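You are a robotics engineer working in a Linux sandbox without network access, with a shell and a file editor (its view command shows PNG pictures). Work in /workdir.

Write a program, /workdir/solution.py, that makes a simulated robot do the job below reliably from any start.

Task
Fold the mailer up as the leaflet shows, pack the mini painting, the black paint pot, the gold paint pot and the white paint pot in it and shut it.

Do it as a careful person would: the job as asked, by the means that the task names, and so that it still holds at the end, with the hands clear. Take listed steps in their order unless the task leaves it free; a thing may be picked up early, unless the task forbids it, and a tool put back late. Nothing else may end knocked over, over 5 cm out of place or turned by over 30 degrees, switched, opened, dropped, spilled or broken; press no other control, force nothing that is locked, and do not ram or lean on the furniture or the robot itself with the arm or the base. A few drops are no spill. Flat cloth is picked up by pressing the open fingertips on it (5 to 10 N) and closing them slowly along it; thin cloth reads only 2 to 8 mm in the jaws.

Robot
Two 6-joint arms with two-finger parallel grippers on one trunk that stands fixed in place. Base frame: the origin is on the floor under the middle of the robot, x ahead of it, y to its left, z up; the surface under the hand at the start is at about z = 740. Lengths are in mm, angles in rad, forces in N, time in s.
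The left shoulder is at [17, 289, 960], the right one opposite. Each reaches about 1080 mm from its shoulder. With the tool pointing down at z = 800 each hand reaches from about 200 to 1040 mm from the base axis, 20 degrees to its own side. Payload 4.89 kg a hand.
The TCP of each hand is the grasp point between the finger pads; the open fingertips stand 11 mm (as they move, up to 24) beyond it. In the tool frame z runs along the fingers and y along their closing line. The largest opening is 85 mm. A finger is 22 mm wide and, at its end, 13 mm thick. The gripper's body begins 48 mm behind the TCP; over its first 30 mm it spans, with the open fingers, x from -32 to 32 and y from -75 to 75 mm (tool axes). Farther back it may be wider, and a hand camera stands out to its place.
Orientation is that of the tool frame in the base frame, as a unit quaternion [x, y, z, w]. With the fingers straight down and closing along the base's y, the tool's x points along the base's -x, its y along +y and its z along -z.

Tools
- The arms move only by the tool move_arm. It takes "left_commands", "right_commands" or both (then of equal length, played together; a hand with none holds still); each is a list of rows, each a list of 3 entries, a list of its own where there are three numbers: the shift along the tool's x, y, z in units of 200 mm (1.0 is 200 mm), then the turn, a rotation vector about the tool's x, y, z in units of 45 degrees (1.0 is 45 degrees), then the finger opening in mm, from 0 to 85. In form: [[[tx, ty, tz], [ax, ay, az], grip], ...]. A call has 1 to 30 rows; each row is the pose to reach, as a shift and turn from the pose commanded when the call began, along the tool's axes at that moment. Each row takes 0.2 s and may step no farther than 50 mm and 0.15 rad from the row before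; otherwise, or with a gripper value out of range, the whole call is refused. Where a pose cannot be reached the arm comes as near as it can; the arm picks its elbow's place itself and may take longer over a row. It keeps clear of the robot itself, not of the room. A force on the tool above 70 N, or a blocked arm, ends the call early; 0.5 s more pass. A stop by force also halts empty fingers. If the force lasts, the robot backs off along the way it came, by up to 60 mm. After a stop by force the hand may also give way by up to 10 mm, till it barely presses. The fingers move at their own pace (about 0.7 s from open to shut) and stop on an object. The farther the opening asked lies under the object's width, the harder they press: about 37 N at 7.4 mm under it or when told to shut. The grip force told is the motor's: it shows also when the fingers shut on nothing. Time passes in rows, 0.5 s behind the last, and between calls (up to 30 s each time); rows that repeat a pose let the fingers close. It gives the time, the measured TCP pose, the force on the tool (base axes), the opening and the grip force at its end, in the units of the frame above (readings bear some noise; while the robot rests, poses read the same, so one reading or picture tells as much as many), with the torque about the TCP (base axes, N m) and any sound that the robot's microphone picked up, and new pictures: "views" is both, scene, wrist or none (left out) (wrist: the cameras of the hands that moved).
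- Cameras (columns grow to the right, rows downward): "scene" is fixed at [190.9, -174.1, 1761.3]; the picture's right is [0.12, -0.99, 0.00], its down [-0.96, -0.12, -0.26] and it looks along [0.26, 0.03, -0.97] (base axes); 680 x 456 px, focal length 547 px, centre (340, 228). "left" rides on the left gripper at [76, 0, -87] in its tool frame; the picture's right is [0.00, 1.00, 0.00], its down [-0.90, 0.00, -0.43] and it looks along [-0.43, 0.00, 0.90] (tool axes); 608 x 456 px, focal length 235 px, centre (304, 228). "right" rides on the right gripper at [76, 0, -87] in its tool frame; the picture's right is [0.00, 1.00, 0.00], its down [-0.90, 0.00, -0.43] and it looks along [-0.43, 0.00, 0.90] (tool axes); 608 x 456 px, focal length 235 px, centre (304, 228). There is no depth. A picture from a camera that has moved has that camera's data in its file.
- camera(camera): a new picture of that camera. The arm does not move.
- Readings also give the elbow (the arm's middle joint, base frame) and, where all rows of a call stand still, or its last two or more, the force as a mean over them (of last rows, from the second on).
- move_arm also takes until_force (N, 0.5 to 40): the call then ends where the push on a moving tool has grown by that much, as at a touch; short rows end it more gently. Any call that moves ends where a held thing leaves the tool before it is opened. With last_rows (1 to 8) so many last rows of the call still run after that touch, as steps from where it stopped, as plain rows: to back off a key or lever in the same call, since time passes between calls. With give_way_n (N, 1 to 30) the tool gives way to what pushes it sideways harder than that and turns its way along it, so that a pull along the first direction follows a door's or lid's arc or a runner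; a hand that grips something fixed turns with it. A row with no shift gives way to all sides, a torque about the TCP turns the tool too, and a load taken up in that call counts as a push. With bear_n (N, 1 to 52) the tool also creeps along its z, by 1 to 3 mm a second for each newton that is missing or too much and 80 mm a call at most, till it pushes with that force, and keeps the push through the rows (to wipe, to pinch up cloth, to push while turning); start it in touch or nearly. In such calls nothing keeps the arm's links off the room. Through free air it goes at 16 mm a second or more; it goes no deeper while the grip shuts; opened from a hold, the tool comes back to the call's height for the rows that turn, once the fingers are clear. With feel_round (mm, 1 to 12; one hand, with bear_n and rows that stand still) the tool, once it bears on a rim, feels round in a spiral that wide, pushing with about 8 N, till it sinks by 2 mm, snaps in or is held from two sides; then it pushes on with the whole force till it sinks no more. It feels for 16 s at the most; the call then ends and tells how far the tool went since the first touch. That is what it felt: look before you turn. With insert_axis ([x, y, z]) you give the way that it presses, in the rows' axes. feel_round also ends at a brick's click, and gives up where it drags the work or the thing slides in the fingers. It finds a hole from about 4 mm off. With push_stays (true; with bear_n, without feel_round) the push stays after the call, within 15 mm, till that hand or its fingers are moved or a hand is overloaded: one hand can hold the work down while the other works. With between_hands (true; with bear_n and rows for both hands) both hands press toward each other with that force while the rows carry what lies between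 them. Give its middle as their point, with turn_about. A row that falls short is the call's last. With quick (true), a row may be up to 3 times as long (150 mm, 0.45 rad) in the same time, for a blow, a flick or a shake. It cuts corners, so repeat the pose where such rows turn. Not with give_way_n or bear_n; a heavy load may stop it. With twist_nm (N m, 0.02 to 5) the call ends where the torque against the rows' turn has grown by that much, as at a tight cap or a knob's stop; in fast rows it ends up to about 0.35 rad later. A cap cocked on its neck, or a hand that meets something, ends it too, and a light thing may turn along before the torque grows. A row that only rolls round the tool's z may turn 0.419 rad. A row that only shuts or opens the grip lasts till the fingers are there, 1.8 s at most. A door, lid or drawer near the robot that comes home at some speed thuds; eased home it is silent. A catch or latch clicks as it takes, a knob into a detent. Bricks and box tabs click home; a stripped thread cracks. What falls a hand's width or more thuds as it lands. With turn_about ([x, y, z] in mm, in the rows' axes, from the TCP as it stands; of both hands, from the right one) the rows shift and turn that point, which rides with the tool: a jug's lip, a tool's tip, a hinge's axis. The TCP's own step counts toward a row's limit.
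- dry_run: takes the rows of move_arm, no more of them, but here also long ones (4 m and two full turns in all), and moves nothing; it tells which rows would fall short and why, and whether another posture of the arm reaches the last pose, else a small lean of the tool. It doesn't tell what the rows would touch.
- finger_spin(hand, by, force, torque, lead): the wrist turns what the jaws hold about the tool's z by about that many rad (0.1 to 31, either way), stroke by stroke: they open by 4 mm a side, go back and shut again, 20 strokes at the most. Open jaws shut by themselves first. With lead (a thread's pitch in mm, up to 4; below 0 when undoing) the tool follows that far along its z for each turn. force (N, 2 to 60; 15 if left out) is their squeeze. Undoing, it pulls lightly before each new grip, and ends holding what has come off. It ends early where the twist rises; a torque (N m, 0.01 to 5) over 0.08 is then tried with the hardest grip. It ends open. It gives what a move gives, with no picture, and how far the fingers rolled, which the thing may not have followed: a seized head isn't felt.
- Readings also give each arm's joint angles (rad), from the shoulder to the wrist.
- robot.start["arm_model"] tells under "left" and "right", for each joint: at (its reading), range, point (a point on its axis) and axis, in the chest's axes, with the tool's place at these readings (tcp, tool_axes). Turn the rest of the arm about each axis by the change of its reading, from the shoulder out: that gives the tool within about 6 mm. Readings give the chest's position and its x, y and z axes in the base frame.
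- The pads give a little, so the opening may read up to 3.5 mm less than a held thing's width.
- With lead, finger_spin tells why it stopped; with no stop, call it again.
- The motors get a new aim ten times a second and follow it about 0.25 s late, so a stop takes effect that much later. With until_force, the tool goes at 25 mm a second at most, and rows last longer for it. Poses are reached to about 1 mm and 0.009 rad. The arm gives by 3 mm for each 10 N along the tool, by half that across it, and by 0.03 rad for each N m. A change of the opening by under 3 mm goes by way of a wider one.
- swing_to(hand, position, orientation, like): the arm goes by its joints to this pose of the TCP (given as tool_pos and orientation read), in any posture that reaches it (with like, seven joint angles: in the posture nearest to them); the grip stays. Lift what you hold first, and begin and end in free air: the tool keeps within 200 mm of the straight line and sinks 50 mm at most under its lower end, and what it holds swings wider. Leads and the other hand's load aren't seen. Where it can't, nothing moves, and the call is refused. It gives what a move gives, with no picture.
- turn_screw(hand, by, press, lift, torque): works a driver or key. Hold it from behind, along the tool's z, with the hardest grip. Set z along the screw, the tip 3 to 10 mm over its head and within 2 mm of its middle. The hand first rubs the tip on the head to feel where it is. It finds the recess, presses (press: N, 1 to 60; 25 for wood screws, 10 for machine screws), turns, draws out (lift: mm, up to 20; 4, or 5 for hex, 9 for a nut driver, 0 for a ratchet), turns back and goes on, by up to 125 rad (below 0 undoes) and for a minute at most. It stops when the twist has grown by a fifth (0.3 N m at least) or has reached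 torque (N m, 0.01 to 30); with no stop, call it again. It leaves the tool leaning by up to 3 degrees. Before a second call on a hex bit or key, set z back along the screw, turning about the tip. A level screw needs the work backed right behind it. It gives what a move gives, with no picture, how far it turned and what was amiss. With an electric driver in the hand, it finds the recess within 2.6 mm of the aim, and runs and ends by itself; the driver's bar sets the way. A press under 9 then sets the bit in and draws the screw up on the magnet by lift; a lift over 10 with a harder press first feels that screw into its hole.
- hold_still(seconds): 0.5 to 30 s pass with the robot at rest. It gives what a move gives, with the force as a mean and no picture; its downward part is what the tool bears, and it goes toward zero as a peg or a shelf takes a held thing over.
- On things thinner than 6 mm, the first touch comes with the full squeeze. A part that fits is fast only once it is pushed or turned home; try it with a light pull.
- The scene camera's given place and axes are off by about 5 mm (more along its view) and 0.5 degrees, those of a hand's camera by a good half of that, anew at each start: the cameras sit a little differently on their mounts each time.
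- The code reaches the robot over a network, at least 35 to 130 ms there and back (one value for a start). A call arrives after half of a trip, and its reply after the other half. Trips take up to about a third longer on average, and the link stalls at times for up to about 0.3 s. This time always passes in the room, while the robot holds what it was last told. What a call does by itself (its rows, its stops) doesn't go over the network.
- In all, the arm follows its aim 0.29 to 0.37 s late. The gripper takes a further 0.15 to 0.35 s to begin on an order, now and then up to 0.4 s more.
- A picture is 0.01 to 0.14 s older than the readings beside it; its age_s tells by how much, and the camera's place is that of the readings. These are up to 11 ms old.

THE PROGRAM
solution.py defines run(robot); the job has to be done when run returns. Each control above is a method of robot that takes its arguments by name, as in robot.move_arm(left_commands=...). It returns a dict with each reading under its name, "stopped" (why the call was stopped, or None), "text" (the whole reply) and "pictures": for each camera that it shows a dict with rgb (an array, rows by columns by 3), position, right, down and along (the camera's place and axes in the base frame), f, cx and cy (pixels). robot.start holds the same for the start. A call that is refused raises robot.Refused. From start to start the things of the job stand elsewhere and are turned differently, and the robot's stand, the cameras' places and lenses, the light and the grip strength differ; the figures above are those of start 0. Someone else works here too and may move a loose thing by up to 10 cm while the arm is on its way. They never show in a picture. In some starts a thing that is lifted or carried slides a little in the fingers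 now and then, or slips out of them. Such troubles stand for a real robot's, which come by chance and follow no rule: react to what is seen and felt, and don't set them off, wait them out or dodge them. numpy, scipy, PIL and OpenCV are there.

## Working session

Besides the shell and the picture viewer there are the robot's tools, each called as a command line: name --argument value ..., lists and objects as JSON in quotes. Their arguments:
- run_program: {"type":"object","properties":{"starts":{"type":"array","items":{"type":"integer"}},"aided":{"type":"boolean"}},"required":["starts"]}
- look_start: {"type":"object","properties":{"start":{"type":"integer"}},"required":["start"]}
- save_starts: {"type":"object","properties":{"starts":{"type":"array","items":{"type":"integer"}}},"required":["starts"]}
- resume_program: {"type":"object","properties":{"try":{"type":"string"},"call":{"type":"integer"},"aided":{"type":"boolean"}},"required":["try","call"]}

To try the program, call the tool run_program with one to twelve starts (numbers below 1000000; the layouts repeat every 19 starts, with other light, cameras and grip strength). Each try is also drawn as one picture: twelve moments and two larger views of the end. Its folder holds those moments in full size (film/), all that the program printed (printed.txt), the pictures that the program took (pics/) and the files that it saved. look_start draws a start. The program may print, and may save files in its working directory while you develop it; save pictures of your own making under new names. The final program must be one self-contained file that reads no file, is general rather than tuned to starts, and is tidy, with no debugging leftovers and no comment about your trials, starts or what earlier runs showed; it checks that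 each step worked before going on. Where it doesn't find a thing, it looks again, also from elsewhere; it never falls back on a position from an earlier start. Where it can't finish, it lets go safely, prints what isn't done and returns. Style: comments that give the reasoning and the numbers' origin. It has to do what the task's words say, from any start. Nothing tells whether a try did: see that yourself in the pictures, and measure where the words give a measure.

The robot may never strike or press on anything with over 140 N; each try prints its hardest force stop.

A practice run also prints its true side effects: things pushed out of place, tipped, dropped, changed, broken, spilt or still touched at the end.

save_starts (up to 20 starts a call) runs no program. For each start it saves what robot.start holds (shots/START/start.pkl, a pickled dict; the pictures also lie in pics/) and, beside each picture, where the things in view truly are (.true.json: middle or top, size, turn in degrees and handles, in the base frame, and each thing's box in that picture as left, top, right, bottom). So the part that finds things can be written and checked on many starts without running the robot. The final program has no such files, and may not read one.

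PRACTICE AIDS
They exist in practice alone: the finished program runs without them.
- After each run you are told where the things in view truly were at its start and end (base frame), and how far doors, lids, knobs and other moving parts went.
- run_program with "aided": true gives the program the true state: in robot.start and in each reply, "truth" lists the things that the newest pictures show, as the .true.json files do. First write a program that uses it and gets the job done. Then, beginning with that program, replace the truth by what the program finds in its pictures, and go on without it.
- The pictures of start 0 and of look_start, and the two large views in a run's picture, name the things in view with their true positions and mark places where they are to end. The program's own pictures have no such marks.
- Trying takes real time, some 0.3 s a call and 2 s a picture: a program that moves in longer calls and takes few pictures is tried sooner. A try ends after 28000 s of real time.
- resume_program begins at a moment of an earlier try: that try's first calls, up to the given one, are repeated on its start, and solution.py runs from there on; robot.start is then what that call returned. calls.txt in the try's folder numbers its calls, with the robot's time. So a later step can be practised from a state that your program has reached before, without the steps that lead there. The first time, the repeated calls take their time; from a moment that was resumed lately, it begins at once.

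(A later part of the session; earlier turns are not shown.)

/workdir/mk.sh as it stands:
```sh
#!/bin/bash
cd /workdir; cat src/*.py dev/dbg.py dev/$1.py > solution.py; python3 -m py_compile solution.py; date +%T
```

```bash
cd /workdir && cat src/c_handling.py src/d_fold.py
```

```text
# ----------------------------------------------------------------------------------------------------------------------
# Looking at the mailer, holding it and sliding it. Poses are in the mailer's frame unless a name says otherwise.

# The lengths of a wall, of the tuck flap and of a whole side panel, and the height of the tray.
WALL_H, FLAP_LEN, SIDE_LEN, TOP = 55.5, 48.0, 114.6, 58.0
# Heights for the fingertips: above the standing lid and its flap (205), and above the leaflet (265).
CLEAR, HIGH = 221.0, 290.0
HAND_OF = {1: "right", -1: "left"}
SIDE_OF = {"right": 1, "left": -1}
CAMERAS = (*HANDS, "scene")
TRIES = 3
# The share of its edges that shows the mailer to be found. Between the two, a search may yet find a better place.
FOUND, SURE = 0.55, 0.72


def mirror(side, deg):
    """A heading meant for the mailer's right side (side 1), as it is on the given side."""
    return deg if side > 0 else 180 - deg


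class Handling:
    def __init__(self, robot):
        self.robot, self.arms = robot, Arms(robot)
        self.mounts = {camera: np.zeros(6) for camera in CAMERAS}
        self.box = self.edge = self.flat_place = self.work_place = None
        self.folds = dict.fromkeys(CREASES, 0.0)
        self.holds = set()

    def move(self, ways, **options):
        return self.arms.move({hand: [*map(self.box.place, poses)] for hand, poses in ways.items()}, **options)

    def go(self, hand, *poses, **options):
        return self.move({hand: poses}, **options)

    def pose_of(self, hand):
        return self.box.view(self.arms.sent[hand])

    def force(self, hand):
        return self.arms.force(hand) @ self.box.axes

    @property
    def headroom(self):
        return CLEAR if self.folds["back"] > 20 else 100.0

    def fly(self, height, **goals):
        """Takes hands to goals in the base frame: up to `height`, across and down. High hands stay above the lid."""
        arms, ways = self.arms, {}
        for hand, goal in goals.items():
            level = max(TABLE + height, min(TABLE + self.headroom, arms.sent[hand].tip[2]))
            ways[hand] = arms.over(hand, goal, level)
        arms.move(ways, rest=2, strict=False)
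        for hand, goal in goals.items():
            if goal.tip[2] > TABLE + 90:
                arms.settle(hand)

    def bring(self, height, **goals):
        self.fly(height, **{hand: self.box.place(goal) for hand, goal in goals.items()})

    def views(self, *cameras):
        hands = [self.arms.measured(hand) for hand in HANDS]
        return [View(camera, self.arms.call("camera", camera=camera)["pictures"][camera], self.mounts[camera], hands)
                for camera in cameras]

    @property
    def state(self):
        return np.r_[self.box.origin[:2], self.box.yaw, [self.folds[crease] for crease in CREASES]]

    def believe(self, state):
        self.box = Frame([*state[:2], TABLE], wrap(state[2]))
        self.folds = dict(zip(CREASES, state[3:]))

    def see(self, views, unsure=(), far=130):
        """Finds the mailer where it should be, or else within `far` mm and 45 degrees: it may have been moved."""
        state, share = fit(views, self.state, unsure)
        if share < SURE:
            fits = [fit(views, place, unsure) for place in search(views, self.state, far, 45)]
            state, share = max([(state, share)] + fits, key=itemgetter(1))
        if share > FOUND:
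            self.believe(state)
        return share > FOUND

    def lookout(self, hand, aside=140.0, back=40.0):
        """A pose in the base frame from which the hand's camera sees the mailer past its own fingers."""
        side = SIDE_OF[hand]
        return tips_at(self.box.origin + [-back, -side * aside, CLEAR], aim(180 + side * 50), 85)

    def look(self, unsure=()):
        """Looks at the mailer with the free hands; if they don't find it, from farther off."""
        free = [hand for hand in HANDS if hand not in self.holds]
        for aside, back, far in ((140, 40, 130), (210, 70, 250)):
            self.fly(self.headroom, **{hand: self.lookout(hand, aside, back) for hand in free})
            if self.see(self.views(*HANDS), unsure, far):
                return
        raise Trouble("the mailer is not to be seen")

    def in_place(self):
        """A glance from wherever the hands are: is the mailer still there? A shift within its error is ignored."""
        state, share = fit(self.views(*HANDS), self.state)
        shift, spin = self.box.offset(Frame([*state[:2], TABLE], state[2]))
        if share > FOUND and (shift > 3.5 or spin > 1.5):
            self.believe(state)
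        return share > FOUND and shift < 8

    def arrive(self, height, **goals):
        """Brings hands over their goals and, if the mailer has not been moved meanwhile, down to them."""
        for _ in range(TRIES):
            self.bring(height, **{hand: goal.raised(max(0.0, height - goal.tip[2])) for hand, goal in goals.items()})
            if self.in_place():
                self.move({hand: [goal] for hand, goal in goals.items()}, rest=1)
                return
            self.look()
        raise Trouble("the mailer does not stay in its place")

    def press(self, hand, touch, newtons, brace=(0.0, 0.0)):
        """Presses on the card and leans `brace` (N) against the other hand's push to come.

        The arm gives by 3 mm for each 10 N along the tool, and somewhat more when it is stretched out.
        """
        arms, wanted = self.arms, newtons * UP - [*brace, 0.0]
        self.go(hand, touch.raised(-newtons / 3.4), step=8, rest=2)
        for _ in range(4):
            force = self.force(hand)
            if np.abs(force - wanted).max() < 3.5:
                return
            sunk = max(1.0, arms.measured(hand).at[2] - arms.sent[hand].at[2])
            stiffness = np.array([3.0, 3.0, np.clip(force[2] / sunk, 2.0, 3.5)])
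            self.go(hand, self.pose_of(hand).shifted(np.clip((force - wanted) / stiffness, -9, 9)), step=8, rest=2)
        if self.force(hand)[2] < 0.7 * newtons:
            raise Trouble("the mailer is not under the holding hand")

    def let_go(self, hand):
        arms = self.arms
        self.holds.discard(hand)
        arms.grip(hand, 30)
        arms.go(hand, arms.sent[hand].shifted(-60 * arms.sent[hand].axes[:, 2]), step=25)

    def withdraw(self):
        """Both hands let go and back off along their fingers, whatever they were at."""
        arms = self.arms
        for hand in HANDS:
            pose = arms.sent[hand]
            try:
                if pose.grip < arms.gap(hand) - 1.5 or hand in self.holds:
                    arms.grip(hand, min(85, max(30, arms.gap(hand) + 8)))
                if pose.tip[2] < TABLE + CLEAR - 10:
                    arms.go(hand, within_reach(hand, arms.sent[hand].shifted(20 * UP - 60 * pose.axes[:, 2])), step=20)
            except (Trouble, self.robot.Refused) as trouble:
                print(f"The {hand} hand cannot back off: {trouble}")
        self.holds.clear()

    def attempt(self, step):
        """Tells whether a step went through. If not, the hands have backed off."""
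        try:
            step()
            return True
        except Trouble as trouble:
            print(f"Setback: {trouble}.")
            self.withdraw()
            return False

    def repeat(self, failure, step, least=()):
        """Does a step until it goes through and each crease in `least` is seen bent at least that far."""
        for _ in range(TRIES):
            if self.attempt(step) and not least:
                return
            self.look(least)
            if least and all(self.folds[crease] >= angle for crease, angle in least.items()):
                return
        raise Trouble(failure)

    def survey(self):
        """Searches the table before the robot for the flat mailer, and finds the table's edge."""
        flat = np.zeros(len(CREASES))
        for x in (520, 670):
            self.fly(HIGH, left=Pose([x, 340, TABLE + 300], aim(110), 85),
                     right=Pose([x, -240, TABLE + 300], aim(250), 85))
            views = self.views(*CAMERAS)
            # The scene camera's place is too rough for the fit. Turned half round, the sheet fits in part too,
            # so it is the number of edge points borne out that decides.
            fits = [fit(views[:2], place) for place in search(views, np.r_[620, 180, 0, flat], 300, 180)]
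            state, share = max(fits, key=lambda found: agreement(views[:2], found[0])[1])
            if share > FOUND:
                self.believe(np.r_[state[:3], flat])
                self.choose_places(table_edge(views, self.box))
                return
        raise Trouble("the flat mailer is not to be seen")

    def choose_places(self, edge):
        """Where the mailer is worked on: on the table, within the right arm's reach, and clear of the goods.

        The back wall is raised with the lid to the left, where the arm has room behind it. For the rest the lid is
        away from the robot, so that each hand has one side. The mailer's half width sets the distance from the edge.
        """
        def place(x, y, reach, yaw):
            base = ARM_BASES["right"]
            return Frame([x, min(y, base[1] + np.sqrt(reach ** 2 - (x - base[0]) ** 2)), TABLE], yaw)
        self.edge = edge
        self.flat_place = place(max(550.0, edge + 165), 280, 896, 0)
        self.work_place = place(max(500.0, edge + 100), 335, 910, -90)

    def calibrate(self):
        """Corrects the hand cameras' places: seen with the hands turned three ways, the sheet must lie in one place."""
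        for _ in range(TRIES):
            views = []
            for headings in ((90, 120), (240, 270), (130, 230)):
                self.fly(CLEAR, **{hand: Pose(self.lookout(hand, 150).at, aim(camera), 85)
                                   for hand, camera in zip(HANDS, headings)})
                views += self.views(*HANDS)
            if not self.see(views[-2:]):
                self.look()
                continue
            mounts, slack = {hand: np.zeros(6) for hand in HANDS}, np.r_[20, 20, 10, np.full(len(CREASES), 0.3)]
            state = refine(views, self.state, slack, (7, 5, 4, 3, 2, 2, 2), mounts)
            if all(found > SURE * shown for shown, found in (agreement([view], state) for view in views)):
                self.mounts.update(mounts)
                self.believe(state)
                return
        raise Trouble("the cameras do not agree on the mailer's outline")

    def route(self, goal):
        """The mailer's frames on its way to `goal`. It sweeps 260 as it turns, so it first moves off to the left."""
        start, spin = self.box, wrap(goal.yaw - self.box.yaw)
        if abs(spin) < 25:
            return [Frame(goal.origin, start.yaw + spin)]
        far = self.flat_place.origin[0]
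        room = [np.clip(start.origin[0], far - 80, far - 40), max(start.origin[1], 320.0), TABLE]
        turns = np.linspace(0, spin, 2 + int(abs(spin) / 15))
        return [Frame(room, start.yaw + part) for part in turns] + [Frame(goal.origin, start.yaw + spin)]

    def on_front(self, side, angle, grip=0.0):
        """The pose that grips the front wall toward one end, with the wall at `angle`; it leans from a raised lid."""
        axes = turn([1, 0, 0], 90 - angle) @ aim(mirror(side, 0), 15 if self.folds["back"] > 20 else 0)
        return tips_at([side * 55, -WALL_Y - 22 * cos(angle), MID + 22 * sin(angle)], axes, grip, gap=CARD)

    @staticmethod
    def on_side(side, grip=0.0):
        """The pose that grips a rolled side wall, which is three layers of card."""
        return tips_at([side * EAR_X, -3, 12], aim(-90, 12), grip, gap=9)

    def steady(self, side):
        """Has that side's hand hold the mailer, by its side wall if that is rolled, and the other hand free."""
        hand, other = HAND_OF[side], HAND_OF[-side]
        if other in self.holds:
            self.let_go(other)
            self.look()
        if hand in self.holds:
            return
        self.fly(CLEAR, **{other: self.lookout(other, 240)})
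        rolled = self.folds["inner", side] > 60
        grasp = self.on_side(side, 32) if rolled else self.on_front(side, self.folds["front"], 36)
        above = grasp.shifted((-65 if rolled else -50) * grasp.axes[:, 2])
        # The hand comes in from the side, under the flap's overhang.
        self.arrive(100, **{hand: above.shifted([side * 55, -20, 28])})
        self.go(hand, above, rest=1)
        self.go(hand, grasp, step=20, rest=1)
        self.arms.grip(hand, 0)
        self.holds.add(hand)
        if abs(self.arms.gap(hand) - (9 if rolled else CARD)) > (3 if rolled else 1.8):
            raise Trouble("the wall is not in the fingers")

    def carry(self, goal, keep_hold):
        """Slides the mailer by its front wall, with the left hand."""
        self.steady(-1)
        self.fly(CLEAR, right=self.lookout("right", 330))
        hold, way = self.pose_of("left"), self.route(goal)
        try:
            self.arms.go("left", *[frame.place(hold) for frame in way], step=30, rest=2, carrying=True)
        finally:
            # However far the hand got, the mailer has gone along.
            hand = self.arms.sent["left"]
            axes = hand.axes @ hold.axes.T
            self.box = Frame([*(hand.at - axes @ hold.at)[:2], TABLE], np.degrees(np.arctan2(axes[1, 0], axes[0, 0])))
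        if not keep_hold:
            self.let_go("left")
        self.look()
        shift, spin = self.box.offset(goal)
        if shift > 20 or spin > 6:
            raise Trouble("the mailer did not follow the hand")


# ----------------------------------------------------------------------------------------------------------------------
# Folding the tray. Folded card springs back: a crease keeps about 0.6 of its bend, and a little more the longer it is
# held. So a wall that is to stand alone is bent to 150 degrees, and an ear to 170, and held for some seconds.

def holder(x, y, toward, lean, grip=0.0):
    """The pose, leaning over its camera, whose fingertips' lowest edge just touches the card at x, y."""
    return tips_at([x, y, CARD], aim(toward, lean), grip, spot=(PAD_HALF_WIDTH, 0.0))


class Crease:
    """Poses of the shut fingers outside a crease at `hinge`, whose panel points to the heading `out`."""

    def __init__(self, hinge, out):
        self.hinge, self.out = np.array([*hinge, 0.0]), out

    def __call__(self, u, z, lean=0.0):
        """Their inner tip edge is u from the crease and z above the table."""
        point = self.hinge + u * heading(self.out) + z * UP
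        return tips_at(point, aim(self.out, lean), spot=(-PAD_HALF_WIDTH, 0.0))

    def behind(self, angle, r, lean=0.0):
        """That edge is on the panel's outside, r from the crease, with the panel at `angle`."""
        return self(r * cos(angle) + MID * sin(angle), MID + r * sin(angle) - MID * cos(angle), lean)

    def rising(self, length, lean=0.0):
        """The poses that push a panel upright by its free edge, which rides 11 above their tips."""
        return [self((length - 4) * cos(a) + MID * sin(a), max(3.0, length * sin(a) - 11),
                     lean * np.clip((a - 20) / 45, 0, 1)) for a in range(14, 87, 6)]


class Folding(Handling):
    def lift_edge(self, hand, at, length, push=17.0):
        """Lifts a panel that lies flat: no finger gets under it, but pressed against its cut edge one carries it up.

        The push has to be firm for friction to beat the crease, and under half the holding hand's pressure, or the
        sheet slides. The arm gives by about 1 mm for 2 N. Bent to 43 degrees, the panel stays up by 20.
        """
        r = u = length - push / 2.0
        self.go(hand, at(length + 8, -MID), step=8, rest=1)
        for _ in range(4):
            self.go(hand, at(u, -MID), step=5, rest=2)
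            force = self.force(hand) @ heading(at.out)
            if abs(force - push) < push / 5:
                break
            u = np.clip(u - np.clip((push - force) / 2.2, -4, 4), r - 7, r + 7)
        shift = u - r
        arc = [at(shift + r * cos(a), (r + 2) * sin(a)) for a in (3, 6, 10, 14, 19, 24, 30, 36, 43)]
        self.go(hand, *arc, step=length / 7)
        self.go(hand, at(shift + length * 0.98, length * 0.35), at(shift + length + 3, max(3.0, length * 0.25 - 11)),
                step=15)

    def raise_front(self):
        """The front wall comes first, where the mailer lies: it is the handle by which the mailer is moved."""
        touch, at = holder(-30, 26, np.clip(90 - self.box.yaw, 90, 180), 33), Crease((28, -WALL_Y), -90)
        self.arrive(100, left=touch.raised(15), right=at(WALL_H + 8, 15))
        self.press("left", touch, 40, (0, -7))
        if self.folds["front"] < 12:
            self.lift_edge("right", at, WALL_H)
        # A far wall is reached with the hand leaning back.
        lean = next((a for a in (0, 8, 16) if overreach("right", self.box.place(at.behind(151, 42, a)))[0] < 0), 24)
        bend = [at.behind(a, 42, lean) for a in np.linspace(90, 151, 8)]
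        self.go("right", *at.rising(WALL_H, lean), *bend, step=9, rest=3)
        self.arms.wait(8)
        back = [at.behind(a, 42, lean) for a in (135, 118, 100)]
        self.go("right", *back, at(22, 45, lean), at(25, 90, lean), step=20)
        self.go("left", touch.raised(20), touch.shifted(20 * UP - 110 * touch.axes[:, 2]))
        self.folds["front"] = 83

    def raise_flap(self):
        """Bends the flap half way, as a handle: the back wall has no free edge but that beyond the lid and the flap."""
        touch, at = holder(0, 135, -90, 33, 85), Crease((0, FLAP_Y), 90)
        self.arrive(100, right=touch.raised(15), left=at(FLAP_LEN + 8, 15))
        self.press("right", touch, 38, (0, 7))
        if self.folds["flap"] < 12:
            self.lift_edge("left", at, FLAP_LEN)
        self.go("left", *at.rising(FLAP_LEN), at.behind(90, 35), at.behind(100, 35), step=9, rest=2)
        self.go("left", at(56, 35), step=25)
        self.go("right", touch.raised(20), touch.shifted(20 * UP - 90 * touch.axes[:, 2]))
        self.folds["flap"] = 48

    def raise_back(self):
        """Lifts the lid by the flap, gets under it, and slides down to the back wall so that only its crease is bent.

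        The holding hand is on a side panel, out of the way of the lid as it swings over the floor.
        """
        touch, at, reach = holder(-143, -15, 190, 24), Crease((-55, WALL_Y), 90), FLAP_Y - WALL_Y
        self.arrive(100, right=touch.raised(15), left=at(reach + 50, 18, 15))
        self.press("right", touch, 30)

        def on_flap(a):
            return at((reach + 2) * cos(a) - 17 * sin(a), MID + (reach + 2) * sin(a) + 17 * cos(a), 15)

        def behind(a):
            return at.behind(a, np.interp(a, [75, 115], [135, 44]), np.interp(a, [100, 140], [33, 10]))
        if self.folds["back"] < 15:
            self.go("left", on_flap(0), step=10, rest=2)
            self.go("left", *[on_flap(a) for a in range(5, 61, 5)], step=15, rest=2)
            self.go("left", *[on_flap(a) for a in (50, 40, 30)], at(reach + 15, 85, 25), at(reach + 10, 25, 33),
                    step=30)
        under = [at(reach * cos(a) - 10, MID + reach * sin(a) - 17, 33) for a in range(15, 61, 9)]
        self.go("left", *under, behind(67), behind(75), step=25, rest=2)
        self.go("left", *[behind(a) for a in np.linspace(81, 155, 11)], step=18, rest=3)
        self.arms.wait(8)
        self.go("left", *[at.behind(a, 44, lean) for a, lean in ((135, 15), (120, 22), (105, 28))],
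                at(25, 45, 33), at(100, 80, 20), step=25)
        self.go("right", touch.shifted([-10, 0, 30]), touch.shifted([-20, -100, 100]))
        # Laid over onto the side panels, the back ears get bent backward a little.
        self.folds.update({"back": 87, "lid": 3, ("back ear", 1): -8, ("back ear", -1): -8})

    def tuck_ear(self, side, end):
        """Sweeps an ear (`end`: 1 back, -1 front) round its upright crease with the side of the shut fingers.

        The hand leans away from the lid and its wing, and from the hand that holds the front wall.
        """
        hand = HAND_OF[side]

        def at(angle, off=0.0):
            along, out = heading(mirror(side, -end * angle)), heading(mirror(side, end * (90 - angle)))
            if end > 0:
                axes = aim(mirror(side, -np.clip(angle, 0, 90)), np.interp(angle, [40, 120], [35, 22]))
                radius, height = np.interp(angle, [40, 80], [41, 35]), 13
            else:
                cant, lean = np.interp(angle, [95, 155], [29, 5]), np.interp(angle, [95, 155], [3, 9])
                axes, radius, height = turn([0, side, 0], cant) @ aim(-90, lean), 35, 25
            half = PAD_HALF_WIDTH * abs(axes[:, 0] @ out) + PAD_THICKNESS * abs(axes[:, 1] @ out)
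            return tips_at([side * EAR_X, end * WALL_Y, height] + radius * along + (MID + half + off) * out, axes)
        self.bring(90, **{hand: at(-25, 8).shifted([side * 40, 0, 0])})
        self.go(hand, at(-25, 8), *[at(a) for a in range(-20, 171, 10)], step=15, rest=3)
        self.arms.wait(5)
        self.go(hand, *[at(a) for a in (150, 135, 120, 105, 90)], at(85, 12), step=20)

    def tuck_ears(self, side):
        self.steady(-side)
        for end, ear in ((1, ("back ear", side)), (-1, ("front ear", side))):
            if self.folds[ear] < 80:
                self.tuck_ear(side, end)
                self.folds[ear] = 98

    def square_back(self, side):
        """Pushes the lid, by its wing, a little past upright: a back wall that leans out would hold its ear high."""
        hand = HAND_OF[side]

        def at(x, y):
            return tips_at([side * x, y, 110], aim(mirror(side, 0), 8))
        self.bring(110, **{hand: at(190, 110)})
        self.go(hand, at(108, 110))
        self.go(hand, at(108, WALL_Y + PAD_THICKNESS - 2), step=12, rest=2)
        self.go(hand, at(108, 85), at(190, 85))
        self.folds["back"] = 88

    def lift_side(self, side):
        """The holding hand tips the mailer until the side panel's edge is 38 up; the other gets under and raises it."""
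        hand, other = HAND_OF[side], HAND_OF[-side]
        self.steady(-side)
        if self.folds["inner", -side] > 60:
            pivot = SIDE_X + MID
        else:
            pivot = SIDE_X + SIDE_LEN
            self.square_back(side)
        at, hold = Crease((side * SIDE_X, -20), mirror(side, 0)), self.pose_of(other)
        tilt = np.degrees(np.arcsin(38 / (pivot + SIDE_X + SIDE_LEN)))
        self.bring(90, **{hand: at(SIDE_LEN + 15, 15, 33)})
        self.go(other, hold.swung(np.array([-side * pivot, 0, 0]), [0, -side, 0], tilt), step=8, rest=1)
        self.go(hand, at(SIDE_LEN - 14, 15, 33), step=15, rest=1)
        under = [at(SIDE_LEN * cos(a) - 10, MID + SIDE_LEN * sin(a) - 17, 33) for a in range(19, 61, 7)]
        self.move({other: [hold], hand: under[:1]}, step=6)
        upright = [at.behind(a, 100, lean) for a, lean in ((66, 33), (78, 22), (90, 10))]
        self.go(hand, *under[1:], *upright, step=15, rest=3)
        self.go(hand, at.behind(70, 100, 20), at(SIDE_LEN, 85, 20))
        self.folds.update({("outer", side): 42, ("top", side): 1, ("inner", side): 1})

    def roll_in(self, side):
        """The inner finger pushes the side panel upright, over the ears and down; then both fingers pinch the wall."""
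        hand = HAND_OF[side]
        self.steady(-side)
        if self.folds["inner", -side] < 60:
            # The inner wall fits between the front and back walls only when they are upright.
            self.go(HAND_OF[-side], self.on_front(-side, 89))

        def pusher(x, z, y=-14.0, gap=43.0):
            """The pose with the inner finger's back at x and its tip at z."""
            return tips_at([side * x, y, z], aim(-90, 12), gap, spot=(0, side * (PAD_THICKNESS + gap / 2)))
        up = [pusher(SIDE_X + SIDE_LEN * cos(a) + MID, SIDE_LEN * sin(a) - 14) for a in range(34, 91, 8)]
        over = [pusher(EAR_X + 44 * cos(a) + 3 * sin(a), 57 + 44 * sin(a) - 2 * cos(a)) for a in range(100, 181, 10)]
        self.bring(140, **{hand: pusher(SIDE_X + SIDE_LEN + 5, 50)})
        self.go(hand, *up, step=18)
        self.go(hand, *over, step=12)
        self.go(hand, pusher(43, 38, -8), pusher(43, 19, -3), step=8, rest=1)
        # The outer finger stays on the outer wall while the inner one closes in.
        for gap, z in ((32, 16), (21, 16), (14, 14), (9, 12)):
            self.go(hand, pusher(SIDE_X + MID + 1 - gap - PAD_THICKNESS, z, -3, gap), rest=1)
        self.go(hand, self.on_side(side), rest=2)
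        self.holds.add(hand)
        if not 7 < self.arms.gap(hand) < 12:
            self.folds.update({(name, side): 54 for name in ("outer", "top", "inner")})
            raise Trouble("the inner wall did not come down beside the outer one")
        self.folds.update({"front": 89, "back": 85})
        self.folds.update({(name, side): 90 for name in ("front ear", "back ear", "outer", "top", "inner")})

    def seat_tabs(self):
        """Presses on both side walls, until each tab has been heard to click into its slot; else pinches them anew."""
        on = {HAND_OF[side]: tips_at([side * 86, -5, TOP], aim(-90, 8), spot=(PAD_HALF_WIDTH, 0.0)) for side in (1, -1)}
        for again in range(TRIES):
            for side in (1, -1) if again else ():
                self.steady(side)
            for hand in sorted(self.holds, reverse=True):
                self.let_go(hand)
            self.arrive(100, **{hand: pose.raised(12) for hand, pose in on.items()})
            # 8 mm of the arm's give is about 16 N.
            self.move({hand: [pose.raised(-8)] for hand, pose in on.items()}, step=6, rest=5)
            self.move({hand: [pose.raised(30)] for hand, pose in on.items()})
            if self.arms.clicks >= 2:
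                return
        print("The tabs were not heard to click.")

    def fold_tray(self):
        """The least angles lie about 10 degrees under those to which the creases spring back."""
        self.repeat("the front wall does not stand", self.raise_front, {"front": 72})
        self.repeat("the mailer does not slide", partial(self.carry, self.flat_place, keep_hold=False))
        self.repeat("the tuck flap does not bend", self.raise_flap, {"flap": 32})
        self.repeat("the back wall does not stand", self.raise_back, {"back": 78})
        self.repeat("the mailer does not slide", partial(self.carry, self.work_place, keep_hold=True))
        for side in (1, -1):
            self.repeat("the ears do not stay in", partial(self.tuck_ears, side),
                        {("back ear", side): 80, ("front ear", side): 80})
        for side in (-1, 1):
            self.repeat("a side wall does not rise", partial(self.lift_side, side), {("outer", side): 28})
            self.repeat("an inner wall does not go down", partial(self.roll_in, side))
        self.repeat("the tabs do not lock", self.seat_tabs, {("outer", 1): 82, ("outer", -1): 82})
```

```bash
cd /workdir && cat src/e_pack.py src/f_shut.py
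```

```text
# ----------------------------------------------------------------------------------------------------------------------
# Packing. The tray is 165 x 100 inside and its walls are 58 high. The wings come down along the side walls and the flap
# along the front wall, so the goods keep within x = +-75 and behind y = -46.5. The painting (70 x 50) lies front left,
# one pot (40 across) beside it, and the other two stand in a row behind them.

BOARD = TABLE + 6
FLOOR = TABLE + CARD
FINGER = 13.0
FRONT_ROW, BACK_ROW = -17.0, 28.5
# How far a good may stick out of its row: in front, that is where the flap's room begins.
PLAY = 4.5
# At the walls' height the finger links stand 27 outside the pads, so the pads keep within x = +-55.
PAD_ROOM = 55.0

# A berth: the hand's lean, the grip's depth, the way along the floor from where the good goes down to where it is let
# go, the x to which it is then pushed, and the hand's cant. A good is let go near the middle, or with the links canted
# off the wall. The back row lies under the flap and takes more lean.
Berth = namedtuple("Berth", "lean depth way end cant")
PAINTING_BERTH = Berth(6, 10, [(-8, FRONT_ROW)], -32, 0)
POT_BERTHS = (Berth(22, 12, [(26, 24), (18, BACK_ROW), (-20, BACK_ROW)], -42, 0),
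              Berth(22, 12, [(26, 24), (20, BACK_ROW)], None, 0),
              Berth(6, 9, [(38, FRONT_ROW - 2)], None, 9))


def reach_in(x, y, z, lean, grip=0.0, gap=None, cant=0.0):
    """The fingertips at x, y, z in the mailer. Higher up the hand leans 11 degrees more, to pass the flap."""
    return tips_at([x, y, z], turn([0, -1, 0], cant) @ aim(-90, lean + np.interp(z, [18, 33], [0, 11])), grip, gap)


def way_out(grip=0.0):
    """Out over the front wall, and on to where the gripper's body (75 to each side) can turn clear of the flap."""
    return [reach_in(10, -25, 85, 6, grip), reach_in(10, -78, 100, 6, grip)]


def held(good, x, y, z, grip=0.0):
    """The hand's pose with the middle of the good's foot at x, y, z in the mailer."""
    berth = good.berth
    rise = good.height - berth.depth + good.width / 2 * sin(berth.cant)
    return reach_in(x, y, z + rise, berth.lean, grip, good.width, berth.cant)


class Packing(Folding):
    def __init__(self, robot):
        super().__init__(robot)
        self.goods = make_goods()

    def inside(self, frame):
        return frame is not None and bool(np.all(np.abs(self.box.local(frame.origin)[:2]) < (80, 48)))

    def lying(self, good):
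        """A good's x and y in the mailer's frame."""
        return self.box.local(good.frame.origin)[:2]

    def spot(self, good, views, near, far):
        """Where the pictures show a good within `far` mm of the frame `near`, on whatever it stands on; or None."""
        found = good.find(views, near, far)
        if found is None:
            return None
        frame, view = found
        ground = FLOOR if self.inside(frame) else BOARD if good.on_board(view, frame) else TABLE
        if abs(ground - frame.origin[2]) > 0.1:
            found = good.find([view], Frame([*frame.origin[:2], ground], 0), 14)
        return found and found[0]

    def overlook(self, goods):
        """Looks for goods from high up. A drawing on the leaflet can pass for one, but not from two sides alike."""
        sightings = {good: {} for good in goods}
        for good in goods:
            good.frame = None
        for x, y, camera in ((130, -130, 180), (150, -190, 240), (170, 40, 210), (260, -120, 150)):
            self.fly(HIGH, right=tips_at([self.edge + x, y, TABLE + HIGH], aim(camera), 85))
            for view, good in product(self.views("scene", "right"), goods):
                frame = good.frame or self.spot(good, [view], Frame([self.edge + 250, -50, BOARD], 0), 400)
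                if frame is not None:
                    seen = sightings[good]
                    seen[tuple(view.eye.round(-1))] = frame
                    # 15 mm is what the scene camera's 5 mm and 0.5 degrees come to on the table.
                    if sum(frame.offset(other)[0] < 15 for other in seen.values()) > 1:
                        good.frame = frame
            if all(good.frame for good in goods):
                return

    def close_up(self, good):
        """Looks for a good from near by, within 130 mm of where it was: it may have been moved by 100."""
        for camera in (180, 240):
            self.fly(110, right=tips_at(good.frame.origin + 20 * heading(camera) + 170 * UP, aim(camera), 85))
            frame = self.spot(good, self.views("right"), good.frame, 130)
            if frame is not None:
                good.frame = frame
                return True
        return False

    def look_in(self, good):
        """Tells whether a good lies in the mailer. The hand stays before the flap or above it, its camera looks in."""
        for x, y, z, camera in ((-20, -78, 100, 35), (66, -75, 100, 165), (60, -35, CLEAR, 180)):
            self.bring(z, right=tips_at([x, y, z], aim(camera), 85))
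            views = self.views(*HANDS)
            self.see(views)
            frame = self.spot(good, views[1:], Frame(self.box.world([0, 0, CARD]), 0), 66)
            if self.inside(frame):
                good.frame = frame
                return True
        return False

    def stand_off(self):
        """Takes the right hand past the wing, which still stands out to x = 125."""
        self.bring(100, right=tips_at([200, -78, 130], aim(-90), 85))

    def hunt(self, good):
        """Looks for a good where it was last, in the mailer, and then all over the table. Tells whether it is seen."""
        last = good.frame
        if last is not None and not self.inside(last) and self.close_up(good) or self.look_in(good):
            return True
        self.overlook([good])
        if good.frame is not None and not self.inside(good.frame):
            return self.close_up(good)
        good.frame = good.frame or last
        return False

    def grasp_heading(self, good):
        """The camera's side for a grasp. Round a pot it is the one that leaves the fingers the most room."""
        if not good.round:
            return 180 + wrap(good.frame.yaw - 180, 180)
        others = [other.frame.origin for other in self.goods if other is not good and other.frame is not None]
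        # The tray counts as a block of pots, whose middles lie 20 inside its outline.
        others += [self.box.world([x, y, 0]) for x, y in product(range(-72, 73, 24), range(-33, 34, 22))]

        def merit(camera):
            fingers = good.frame.origin + np.outer([40, -40], heading(camera + 90))
            # The wrist leans over the camera; within 290 of the arm's base the arm would fold into itself.
            wrist = np.linalg.norm((good.frame.origin + 110 * heading(camera) - ARM_BASES["right"])[:2])
            return cdist(fingers, others).min(initial=60) - abs(camera - 180) / 20 + min(0, wrist - 290)
        return max(range(120, 271 if self.box.offset(good.frame)[0] < 200 else 241, 15), key=merit)

    def pick(self, good):
        """Grips a good. On the table it gets a last look from just above, and the way down ends at the first touch."""
        arms, berth = self.arms, good.berth
        if self.inside(good.frame):
            poses = [held(good, *self.lying(good), z, good.width + 10) for z in (31, 20, CARD)]
            self.go("right", *way_out(good.width + 10)[::-1], poses[0], rest=2)
            down = [self.box.place(pose) for pose in poses[1:]]
        else:
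            grasp = tips_at(good.frame.origin + (good.height - berth.depth) * UP,
                            aim(self.grasp_heading(good), berth.lean), min(85, good.width + 18), good.width)
            self.fly(110, right=grasp.raised(55))
            frame = self.spot(good, self.views("right"), good.frame, 10)
            if frame is None or frame.offset(good.frame)[0] > 7:
                raise Trouble(f"the {good.name} has moved")
            down = [grasp.raised(22), grasp]
        if arms.go("right", *down, step=5, until_force=8):
            raise Trouble(f"the fingers landed on something beside the {good.name}")
        arms.grip("right", 0)
        # The opening may read 3.5 under the width.
        if abs(arms.gap("right") - good.width) > 4:
            raise Trouble(f"the {good.name} is not in the fingers")

    def put_in(self, good):
        """Carries a good low and over free floor, so that a slip does no harm, and sets it down by touch."""
        carry, way = partial(self.go, "right", carrying=True), good.berth.way
        x, y = way[0]
        if self.inside(good.frame):
            carry(*[held(good, *self.lying(good), z) for z in (8, 20, 31)], step=12)
        else:
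            # 32 up clears the other goods (23 high); a foot at 72 clears the wall, with the 11 degrees of lean.
            carry(self.pose_of("right").raised(32), held(good, 190, -10, 40), step=30, rest=1)
            if not self.see(self.views(*HANDS)):
                raise Trouble("the mailer is not to be seen")
            carry(*[held(good, *point, 72) for point in ((170, FRONT_ROW), (40, FRONT_ROW), (x, min(y, 0)))], step=30)
        carry(held(good, x, y, 31), step=14, rest=1)
        carry(held(good, x, y, 20), held(good, x, y, CARD + 1.2), step=5, until_force=8)
        # A good that has slid in the fingers lands early by less than the grip's depth; on another good, by more.
        height = self.pose_of("right").at[2] - held(good, x, y, 0).at[2]
        if height > 12:
            raise Trouble(f"the {good.name} does not reach the mailer's floor")
        carry(*[held(good, *point, height) for point in way], step=6, rest=1)
        # The squeeze is eased first: out of the full one the fingers spring open and knock what lies beside them.
        self.go("right", *[self.pose_of("right").gripping(good.width + slack) for slack in (-5, 4)])
        self.go("right", *[held(good, *way[-1], z, good.width + 4) for z in (8, 20, 31)], step=12)
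        self.go("right", *way_out(good.width + 4))

    def transfer(self, good):
        arms = self.arms
        self.pick(good)
        try:
            self.put_in(good)
            good.frame = Frame(self.box.world([*good.berth.way[-1], CARD]), 0)
        except Trouble:
            # What is still in the fingers is lowered until it stands; what has slipped lies about under the hand.
            pose = arms.sent["right"]
            good.frame = Frame([*pose.tip[:2], BOARD], 0)
            if pose.grip == 0 and arms.gap("right") > 30:
                arms.go("right", pose.raised(TABLE + 8 - pose.tip[2]), step=10, until_force=6)
            raise

    def nudge(self, good):
        """Pushes a good to the left along the mailer's floor, with shut fingers that come down 5 beside it."""
        x, y = self.lying(good)

        def at(x, z):
            return reach_in(x + good.width / 2 + FINGER, np.clip(y, -25, 29), z, good.berth.lean)
        self.go("right", *way_out()[::-1], at(x + 5, 38), rest=2)
        if self.go("right", at(x + 5, 30), at(x + 5, 12), step=6, until_force=8):
            raise Trouble(f"there is no room for the fingers beside the {good.name}")
        self.go("right", at(good.berth.end, 12), step=10, rest=1)
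        self.go("right", at(good.berth.end + 5, 14), at(good.berth.end + 5, 38), *way_out())

    def drag(self, good):
        """Slides a good that has fallen in to its row and along that, by its top: the pads grip better than card."""
        (x, y), (goal_x, goal_y), top = self.lying(good), good.berth.way[-1], CARD + good.height

        def at(x, y, z):
            """The fingertips' lowest edge 4 before the middle, which keeps their other edge off the back wall."""
            lean = np.interp(y, [FRONT_ROW, BACK_ROW], [17, 33])
            return tips_at([np.clip(x, -PAD_ROOM, PAD_ROOM), y - 4, z], aim(-90, lean), spot=(PAD_HALF_WIDTH, 0.0))
        self.go("right", *way_out()[::-1], at(x, y, top + 12), rest=2)
        # 2.5 mm of the arm's give is about 7 N.
        if self.go("right", at(x, y, top - 2.5), step=5, until_force=15):
            raise Trouble(f"the {good.name} does not stand on the mailer's floor")
        self.go("right", at(x, goal_y, top - 2.5), at(goal_x, goal_y, top - 2.5), step=5, rest=2)
        self.go("right", at(goal_x, goal_y, top + 12), *way_out())

    def next_step(self, good):
        """What brings a good nearer to its berth; None if it is there."""
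        if not self.inside(good.frame):
            return self.transfer
        (x, y), berth, half = self.lying(good), good.berth, good.width / 2
        across = y + good.outline(good.frame.yaw - self.box.yaw)[0][:, 1] - berth.way[-1][1]
        in_row = np.abs(across).max() < good.size[0] / 2 + PLAY
        if in_row and berth.end is not None and berth.end + PLAY < x < PAD_ROOM - 5 - FINGER - half:
            return self.nudge
        if in_row and abs(x - (berth.end or berth.way[-1][0])) < 8:
            return None
        # Only a grip turns the painting straight.
        return self.transfer if not good.round and abs(x) + half + 3 < PAD_ROOM else self.drag

    def pack(self, good, berths):
        """Looks where a good is and brings it a step on, until it is seen in the first of the berths.

        One that has slipped and fallen in takes the first berth of the row that is nearest.
        """
        for _ in range(3 * TRIES):
            self.fly(CLEAR, left=self.lookout("left", 220))
            seen, inside = self.hunt(good), self.inside(good.frame)
            good.berth = min(berths, key=lambda berth: inside and abs(berth.way[-1][1] - self.lying(good)[1]))
            if not seen:
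                print(f"The {good.name} is not to be seen" + (", and was last in the mailer." if inside else "."))
                break
            step = self.next_step(good)
            if step is None:
                break
            if not self.attempt(partial(step, good)):
                self.look()
        if not self.inside(good.frame):
            raise Trouble(f"the {good.name} is not packed")
        self.stand_off()

    def pack_all(self):
        painting, *pots = self.goods
        self.overlook(self.goods)
        self.pack(painting, [PAINTING_BERTH])
        free = list(POT_BERTHS)
        for pot in pots:
            self.pack(pot, free)
            free.remove(pot.berth)
        for good in self.goods[:-1]:
            if not self.look_in(good):
                self.pack(good, [good.berth])
        self.stand_off()
        self.look()


# ----------------------------------------------------------------------------------------------------------------------
# Shutting. The lid's angle counts from upright (0) to shut (90).

LID_LEN = FLAP_Y - LID_Y
# The lid's crease rolls as it is folded, so the lid lies this much deeper than a sharp hinge would put it.
SINK = 3.5
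HINGE_Z = MID + LID_Y - WALL_Y
# Beyond this angle the flap is behind the front wall and holds the lid down.
TUCKED = 76


def on_lid(angle, s, lean, gap):
    """The rear finger's edge on the lid's outside, s from the flap's crease."""
    def way(deg):
        return np.array([0.0, -sin(deg), cos(deg)])
    point = [-10.0, WALL_Y, HINGE_Z] + (LID_LEN - s) * way(angle) + (MID - SINK) * way(angle - 90)
    return tips_at(point, aim(180, lean, -90), gap, spot=(0.0, gap / 2))


def astride(angle, flap, s, gap=56.0):
    """The front finger's edge on the flap, s from its crease, and the rear finger's on the lid."""
    along, under = s * cos(flap) + MID * sin(flap), s * sin(flap) - MID * cos(flap) + MID - SINK
    slant = np.degrees(np.arcsin(under / gap))
    return on_lid(angle, gap * cos(slant) - along, angle + slant - 90, gap)


class Shutting(Packing):
    def fold_wing(self, side):
        """One finger draws the wing round to the lid's inside, and the other backs the lid for a pinch to 160."""
        hand, other = HAND_OF[side], HAND_OF[-side]

        def at(x, y, gap=46.0):
            """The front finger's inner edge at x, y from the wing's crease, at the height where the wing is widest."""
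            point = [side * (WING_X + x), WALL_Y + y, 112]
            return tips_at(point, aim(mirror(side, 0), 50), gap, spot=(0.0, side * gap / 2))
        # The other hand holds the front wall, above the goods, and comes in from the side, under the flap.
        grasp = tips_at([side * 10, -WALL_Y, 34], aim(mirror(-side, 0), 15), 26, gap=CARD)
        above = grasp.shifted(-40 * grasp.axes[:, 2])
        way_in = [above.shifted([-side * 190, -45, 20]), above.shifted([0, -25, 5]), above]
        self.arrive(110, **{other: way_in[0], hand: at(110, -40)})
        self.go(other, *way_in[1:], rest=1)
        self.go(other, grasp, step=20, rest=1)
        self.arms.grip(other, 0)
        if abs(self.arms.gap(other) - CARD) > 1.8:
            raise Trouble("the front wall is not in the fingers")
        self.go(hand, at(110, 40), at(36, 40), rest=1)
        self.go(hand, at(36, 18), at(38, 5), at(38, -8), at(34, -20), at(22, -27), at(10, -29), step=10)
        self.go(hand, at(-3, -33), at(-13, -31), step=8, rest=1)
        self.go(hand, at(-22, -24, 34), at(-28, -17, 22), at(-30, -13, 18), step=6, rest=3)
        self.arms.wait(5)
        self.go(hand, at(-15, -31), at(0, -36), at(110, -40), step=25)
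        self.arms.grip(other, 24)
        self.go(other, *way_in[::-1], step=30)
        self.folds.update({("wing", side): 92, "back": 90, "lid": -1, "flap": 42})

    def tuck_flap(self):
        """The left hand, astride the flap's crease, brings the lid down with the flap bent in behind the front wall.

        At 52 degrees the flap's edge is just above the wall, and bent to 118 it is well inside. From there the front
        finger slides up to the crease as the flap goes in. The right hand holds the tray down by its side wall.
        """
        touch = tips_at([SIDE_X + MID, -12, TOP + MID], aim(0, 25), 50, spot=(-3.0, 0.0))
        self.arrive(130, right=touch.shifted([60, 0, 20]))
        self.go("right", touch.raised(15), rest=1)
        self.press("right", touch, 25, (-4, 0))
        first, *sweep = [on_lid(a, 17, -20 - a / 10, 85) for a in np.linspace(min(44, self.folds["lid"] - 7), 52, 10)]
        self.bring(205, left=first.shifted([0, 6, 0]))
        self.go("left", *sweep, step=12, rest=1)
        self.go("left", on_lid(52, 18, -24, 56), step=6, rest=2)
        for flap in (40, 55, 70, 85, 100, 110, 118):
            self.go("left", astride(52, flap, 38), step=6, rest=1)
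        for angle, flap, s in ((58, 116, 36), (64, 113, 32), (70, 109, 26), (76, 104, 17), (82, 100, 8)):
            self.go("left", astride(angle, flap, s), step=5, rest=1)
        self.go("left", on_lid(84, 57, -3, 68), on_lid(85, 57, -8, 85), step=6, rest=2)
        self.go("left", on_lid(91, 57, -10, 85), step=4, rest=4)
        self.go("left", self.pose_of("left").raised(12), step=4)
        self.go("left", self.pose_of("left").raised(80), step=20)
        self.go("right", touch.raised(40))
        # The flap shows only if the lid has sprung up again, and then it has sprung back too.
        self.folds.update({"lid": 90, "back": 90, "flap": 60})

    def press_home(self):
        """Presses lightly on the lid near its front edge, and feels that it lies level with the walls."""
        touch = tips_at([0, -26, TOP], aim(180))
        self.arrive(100, left=touch.raised(22))
        self.go("left", touch.raised(-6), step=3, until_force=10)
        self.arms.wait(3)
        height = self.pose_of("left").tip[2]
        self.go("left", self.pose_of("left").raised(12), step=4)
        if height > TOP + 5:
            raise Trouble("something is in the lid's way")

    def shut(self):
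        if self.folds["lid"] < TUCKED:
            self.tuck_flap()
            self.look(["lid"])
        if self.folds["lid"] < TUCKED:
            raise Trouble("the flap did not go in")
        self.press_home()

    def close(self):
        for side in (1, -1):
            self.repeat("a wing does not stay in", partial(self.fold_wing, side), {("wing", side): 80})
        self.repeat("the lid does not stay shut", self.shut, {"lid": 86})


def run(robot):
    job = Shutting(robot)
    stages = [("find the mailer", job.survey), ("measure it", job.calibrate), ("fold its tray", job.fold_tray),
              ("pack the goods", job.pack_all), ("shut it", job.close)]
    for index, (_, stage) in enumerate(stages):
        try:
            stage()
        except (Trouble, robot.Refused) as trouble:
            job.withdraw()
            print(f"Not done: {', '.join(name for name, _ in stages[index:])} ({trouble}).")
            return
    print("The mailer is folded, packed and shut.")
```

```bash
cd /workdir && ./mk.sh s2 && cat dev/s2.py && cat dev/margins.py | head -60 && ls runs | tail -8
```

```text
18:50:30

import sys,re,glob,collections
for d in sorted(glob.glob(f'/workdir/runs/{sys.argv[1]}_start*')):
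    L=open(d+'/log.txt').read().splitlines()
    steps=collections.Counter(l.split('STEP ')[1] for l in L if ' STEP ' in l)
    extra={k:v for k,v in steps.items() if v>(2 if k=='carry' else 1)}
    shares=[(max(eval(re.search(r'(True|False) (\[[^\]]*\])',l).group(2)) or [1]),l.split()[2]) for l in L if l.startswith('  SEE') and 'calibrated' not in l]
    F=max((max(abs(int(x)) for x in m.split()),l.split()[2]) for l in L for m in re.findall(r' F\[([-\d ]+)\]',l))
    mer={}
    for i,l in enumerate(L):
        if l.startswith('  SPOT') and 'none' not in l and 'overlook' not in l:
            m=next(x for x in L[i::-1] if 'MERIT' in x and x.split()[3]!='14').split(); k=l.split()[3][:2]; mer[k]=min(mer.get(k,(9,)),(float(m[-1]),m[1]))
    none=[l.split()[2]+':'+l.split()[3] for l in L if l.startswith('  SPOT') and 'none' in l and 'overlook' not in l]
    goods=' '.join((re.findall(g+r'@(\[[^\]]*\])[-\d]*(t\d+)','\n'.join(L)) or [('','')])[-1][0].replace('  ',' ')+(re.findall(g+r'@\[[^\]]*\][-\d]*(t\d+)','\n'.join(L)) or [''])[-1].replace('t0','') for g in ('mini','blac','gold','whit'))
    print(d.split('start')[-1],extra or '',min(shares),F,' '.join(f'{k}{v[0]}{v[1][0]}' for k,v in mer.items()),none or '',goods)
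    for l in L:
        if re.search('WRONG|OFF|REFUSED|PRINT',l) and 'overlook' not in l and 'is folded' not in l: print('     ',l.strip()[:150])
054_start120
054_start121
054_start122
054_start123
055_start109
056_start109
057_start109
058_start109
```

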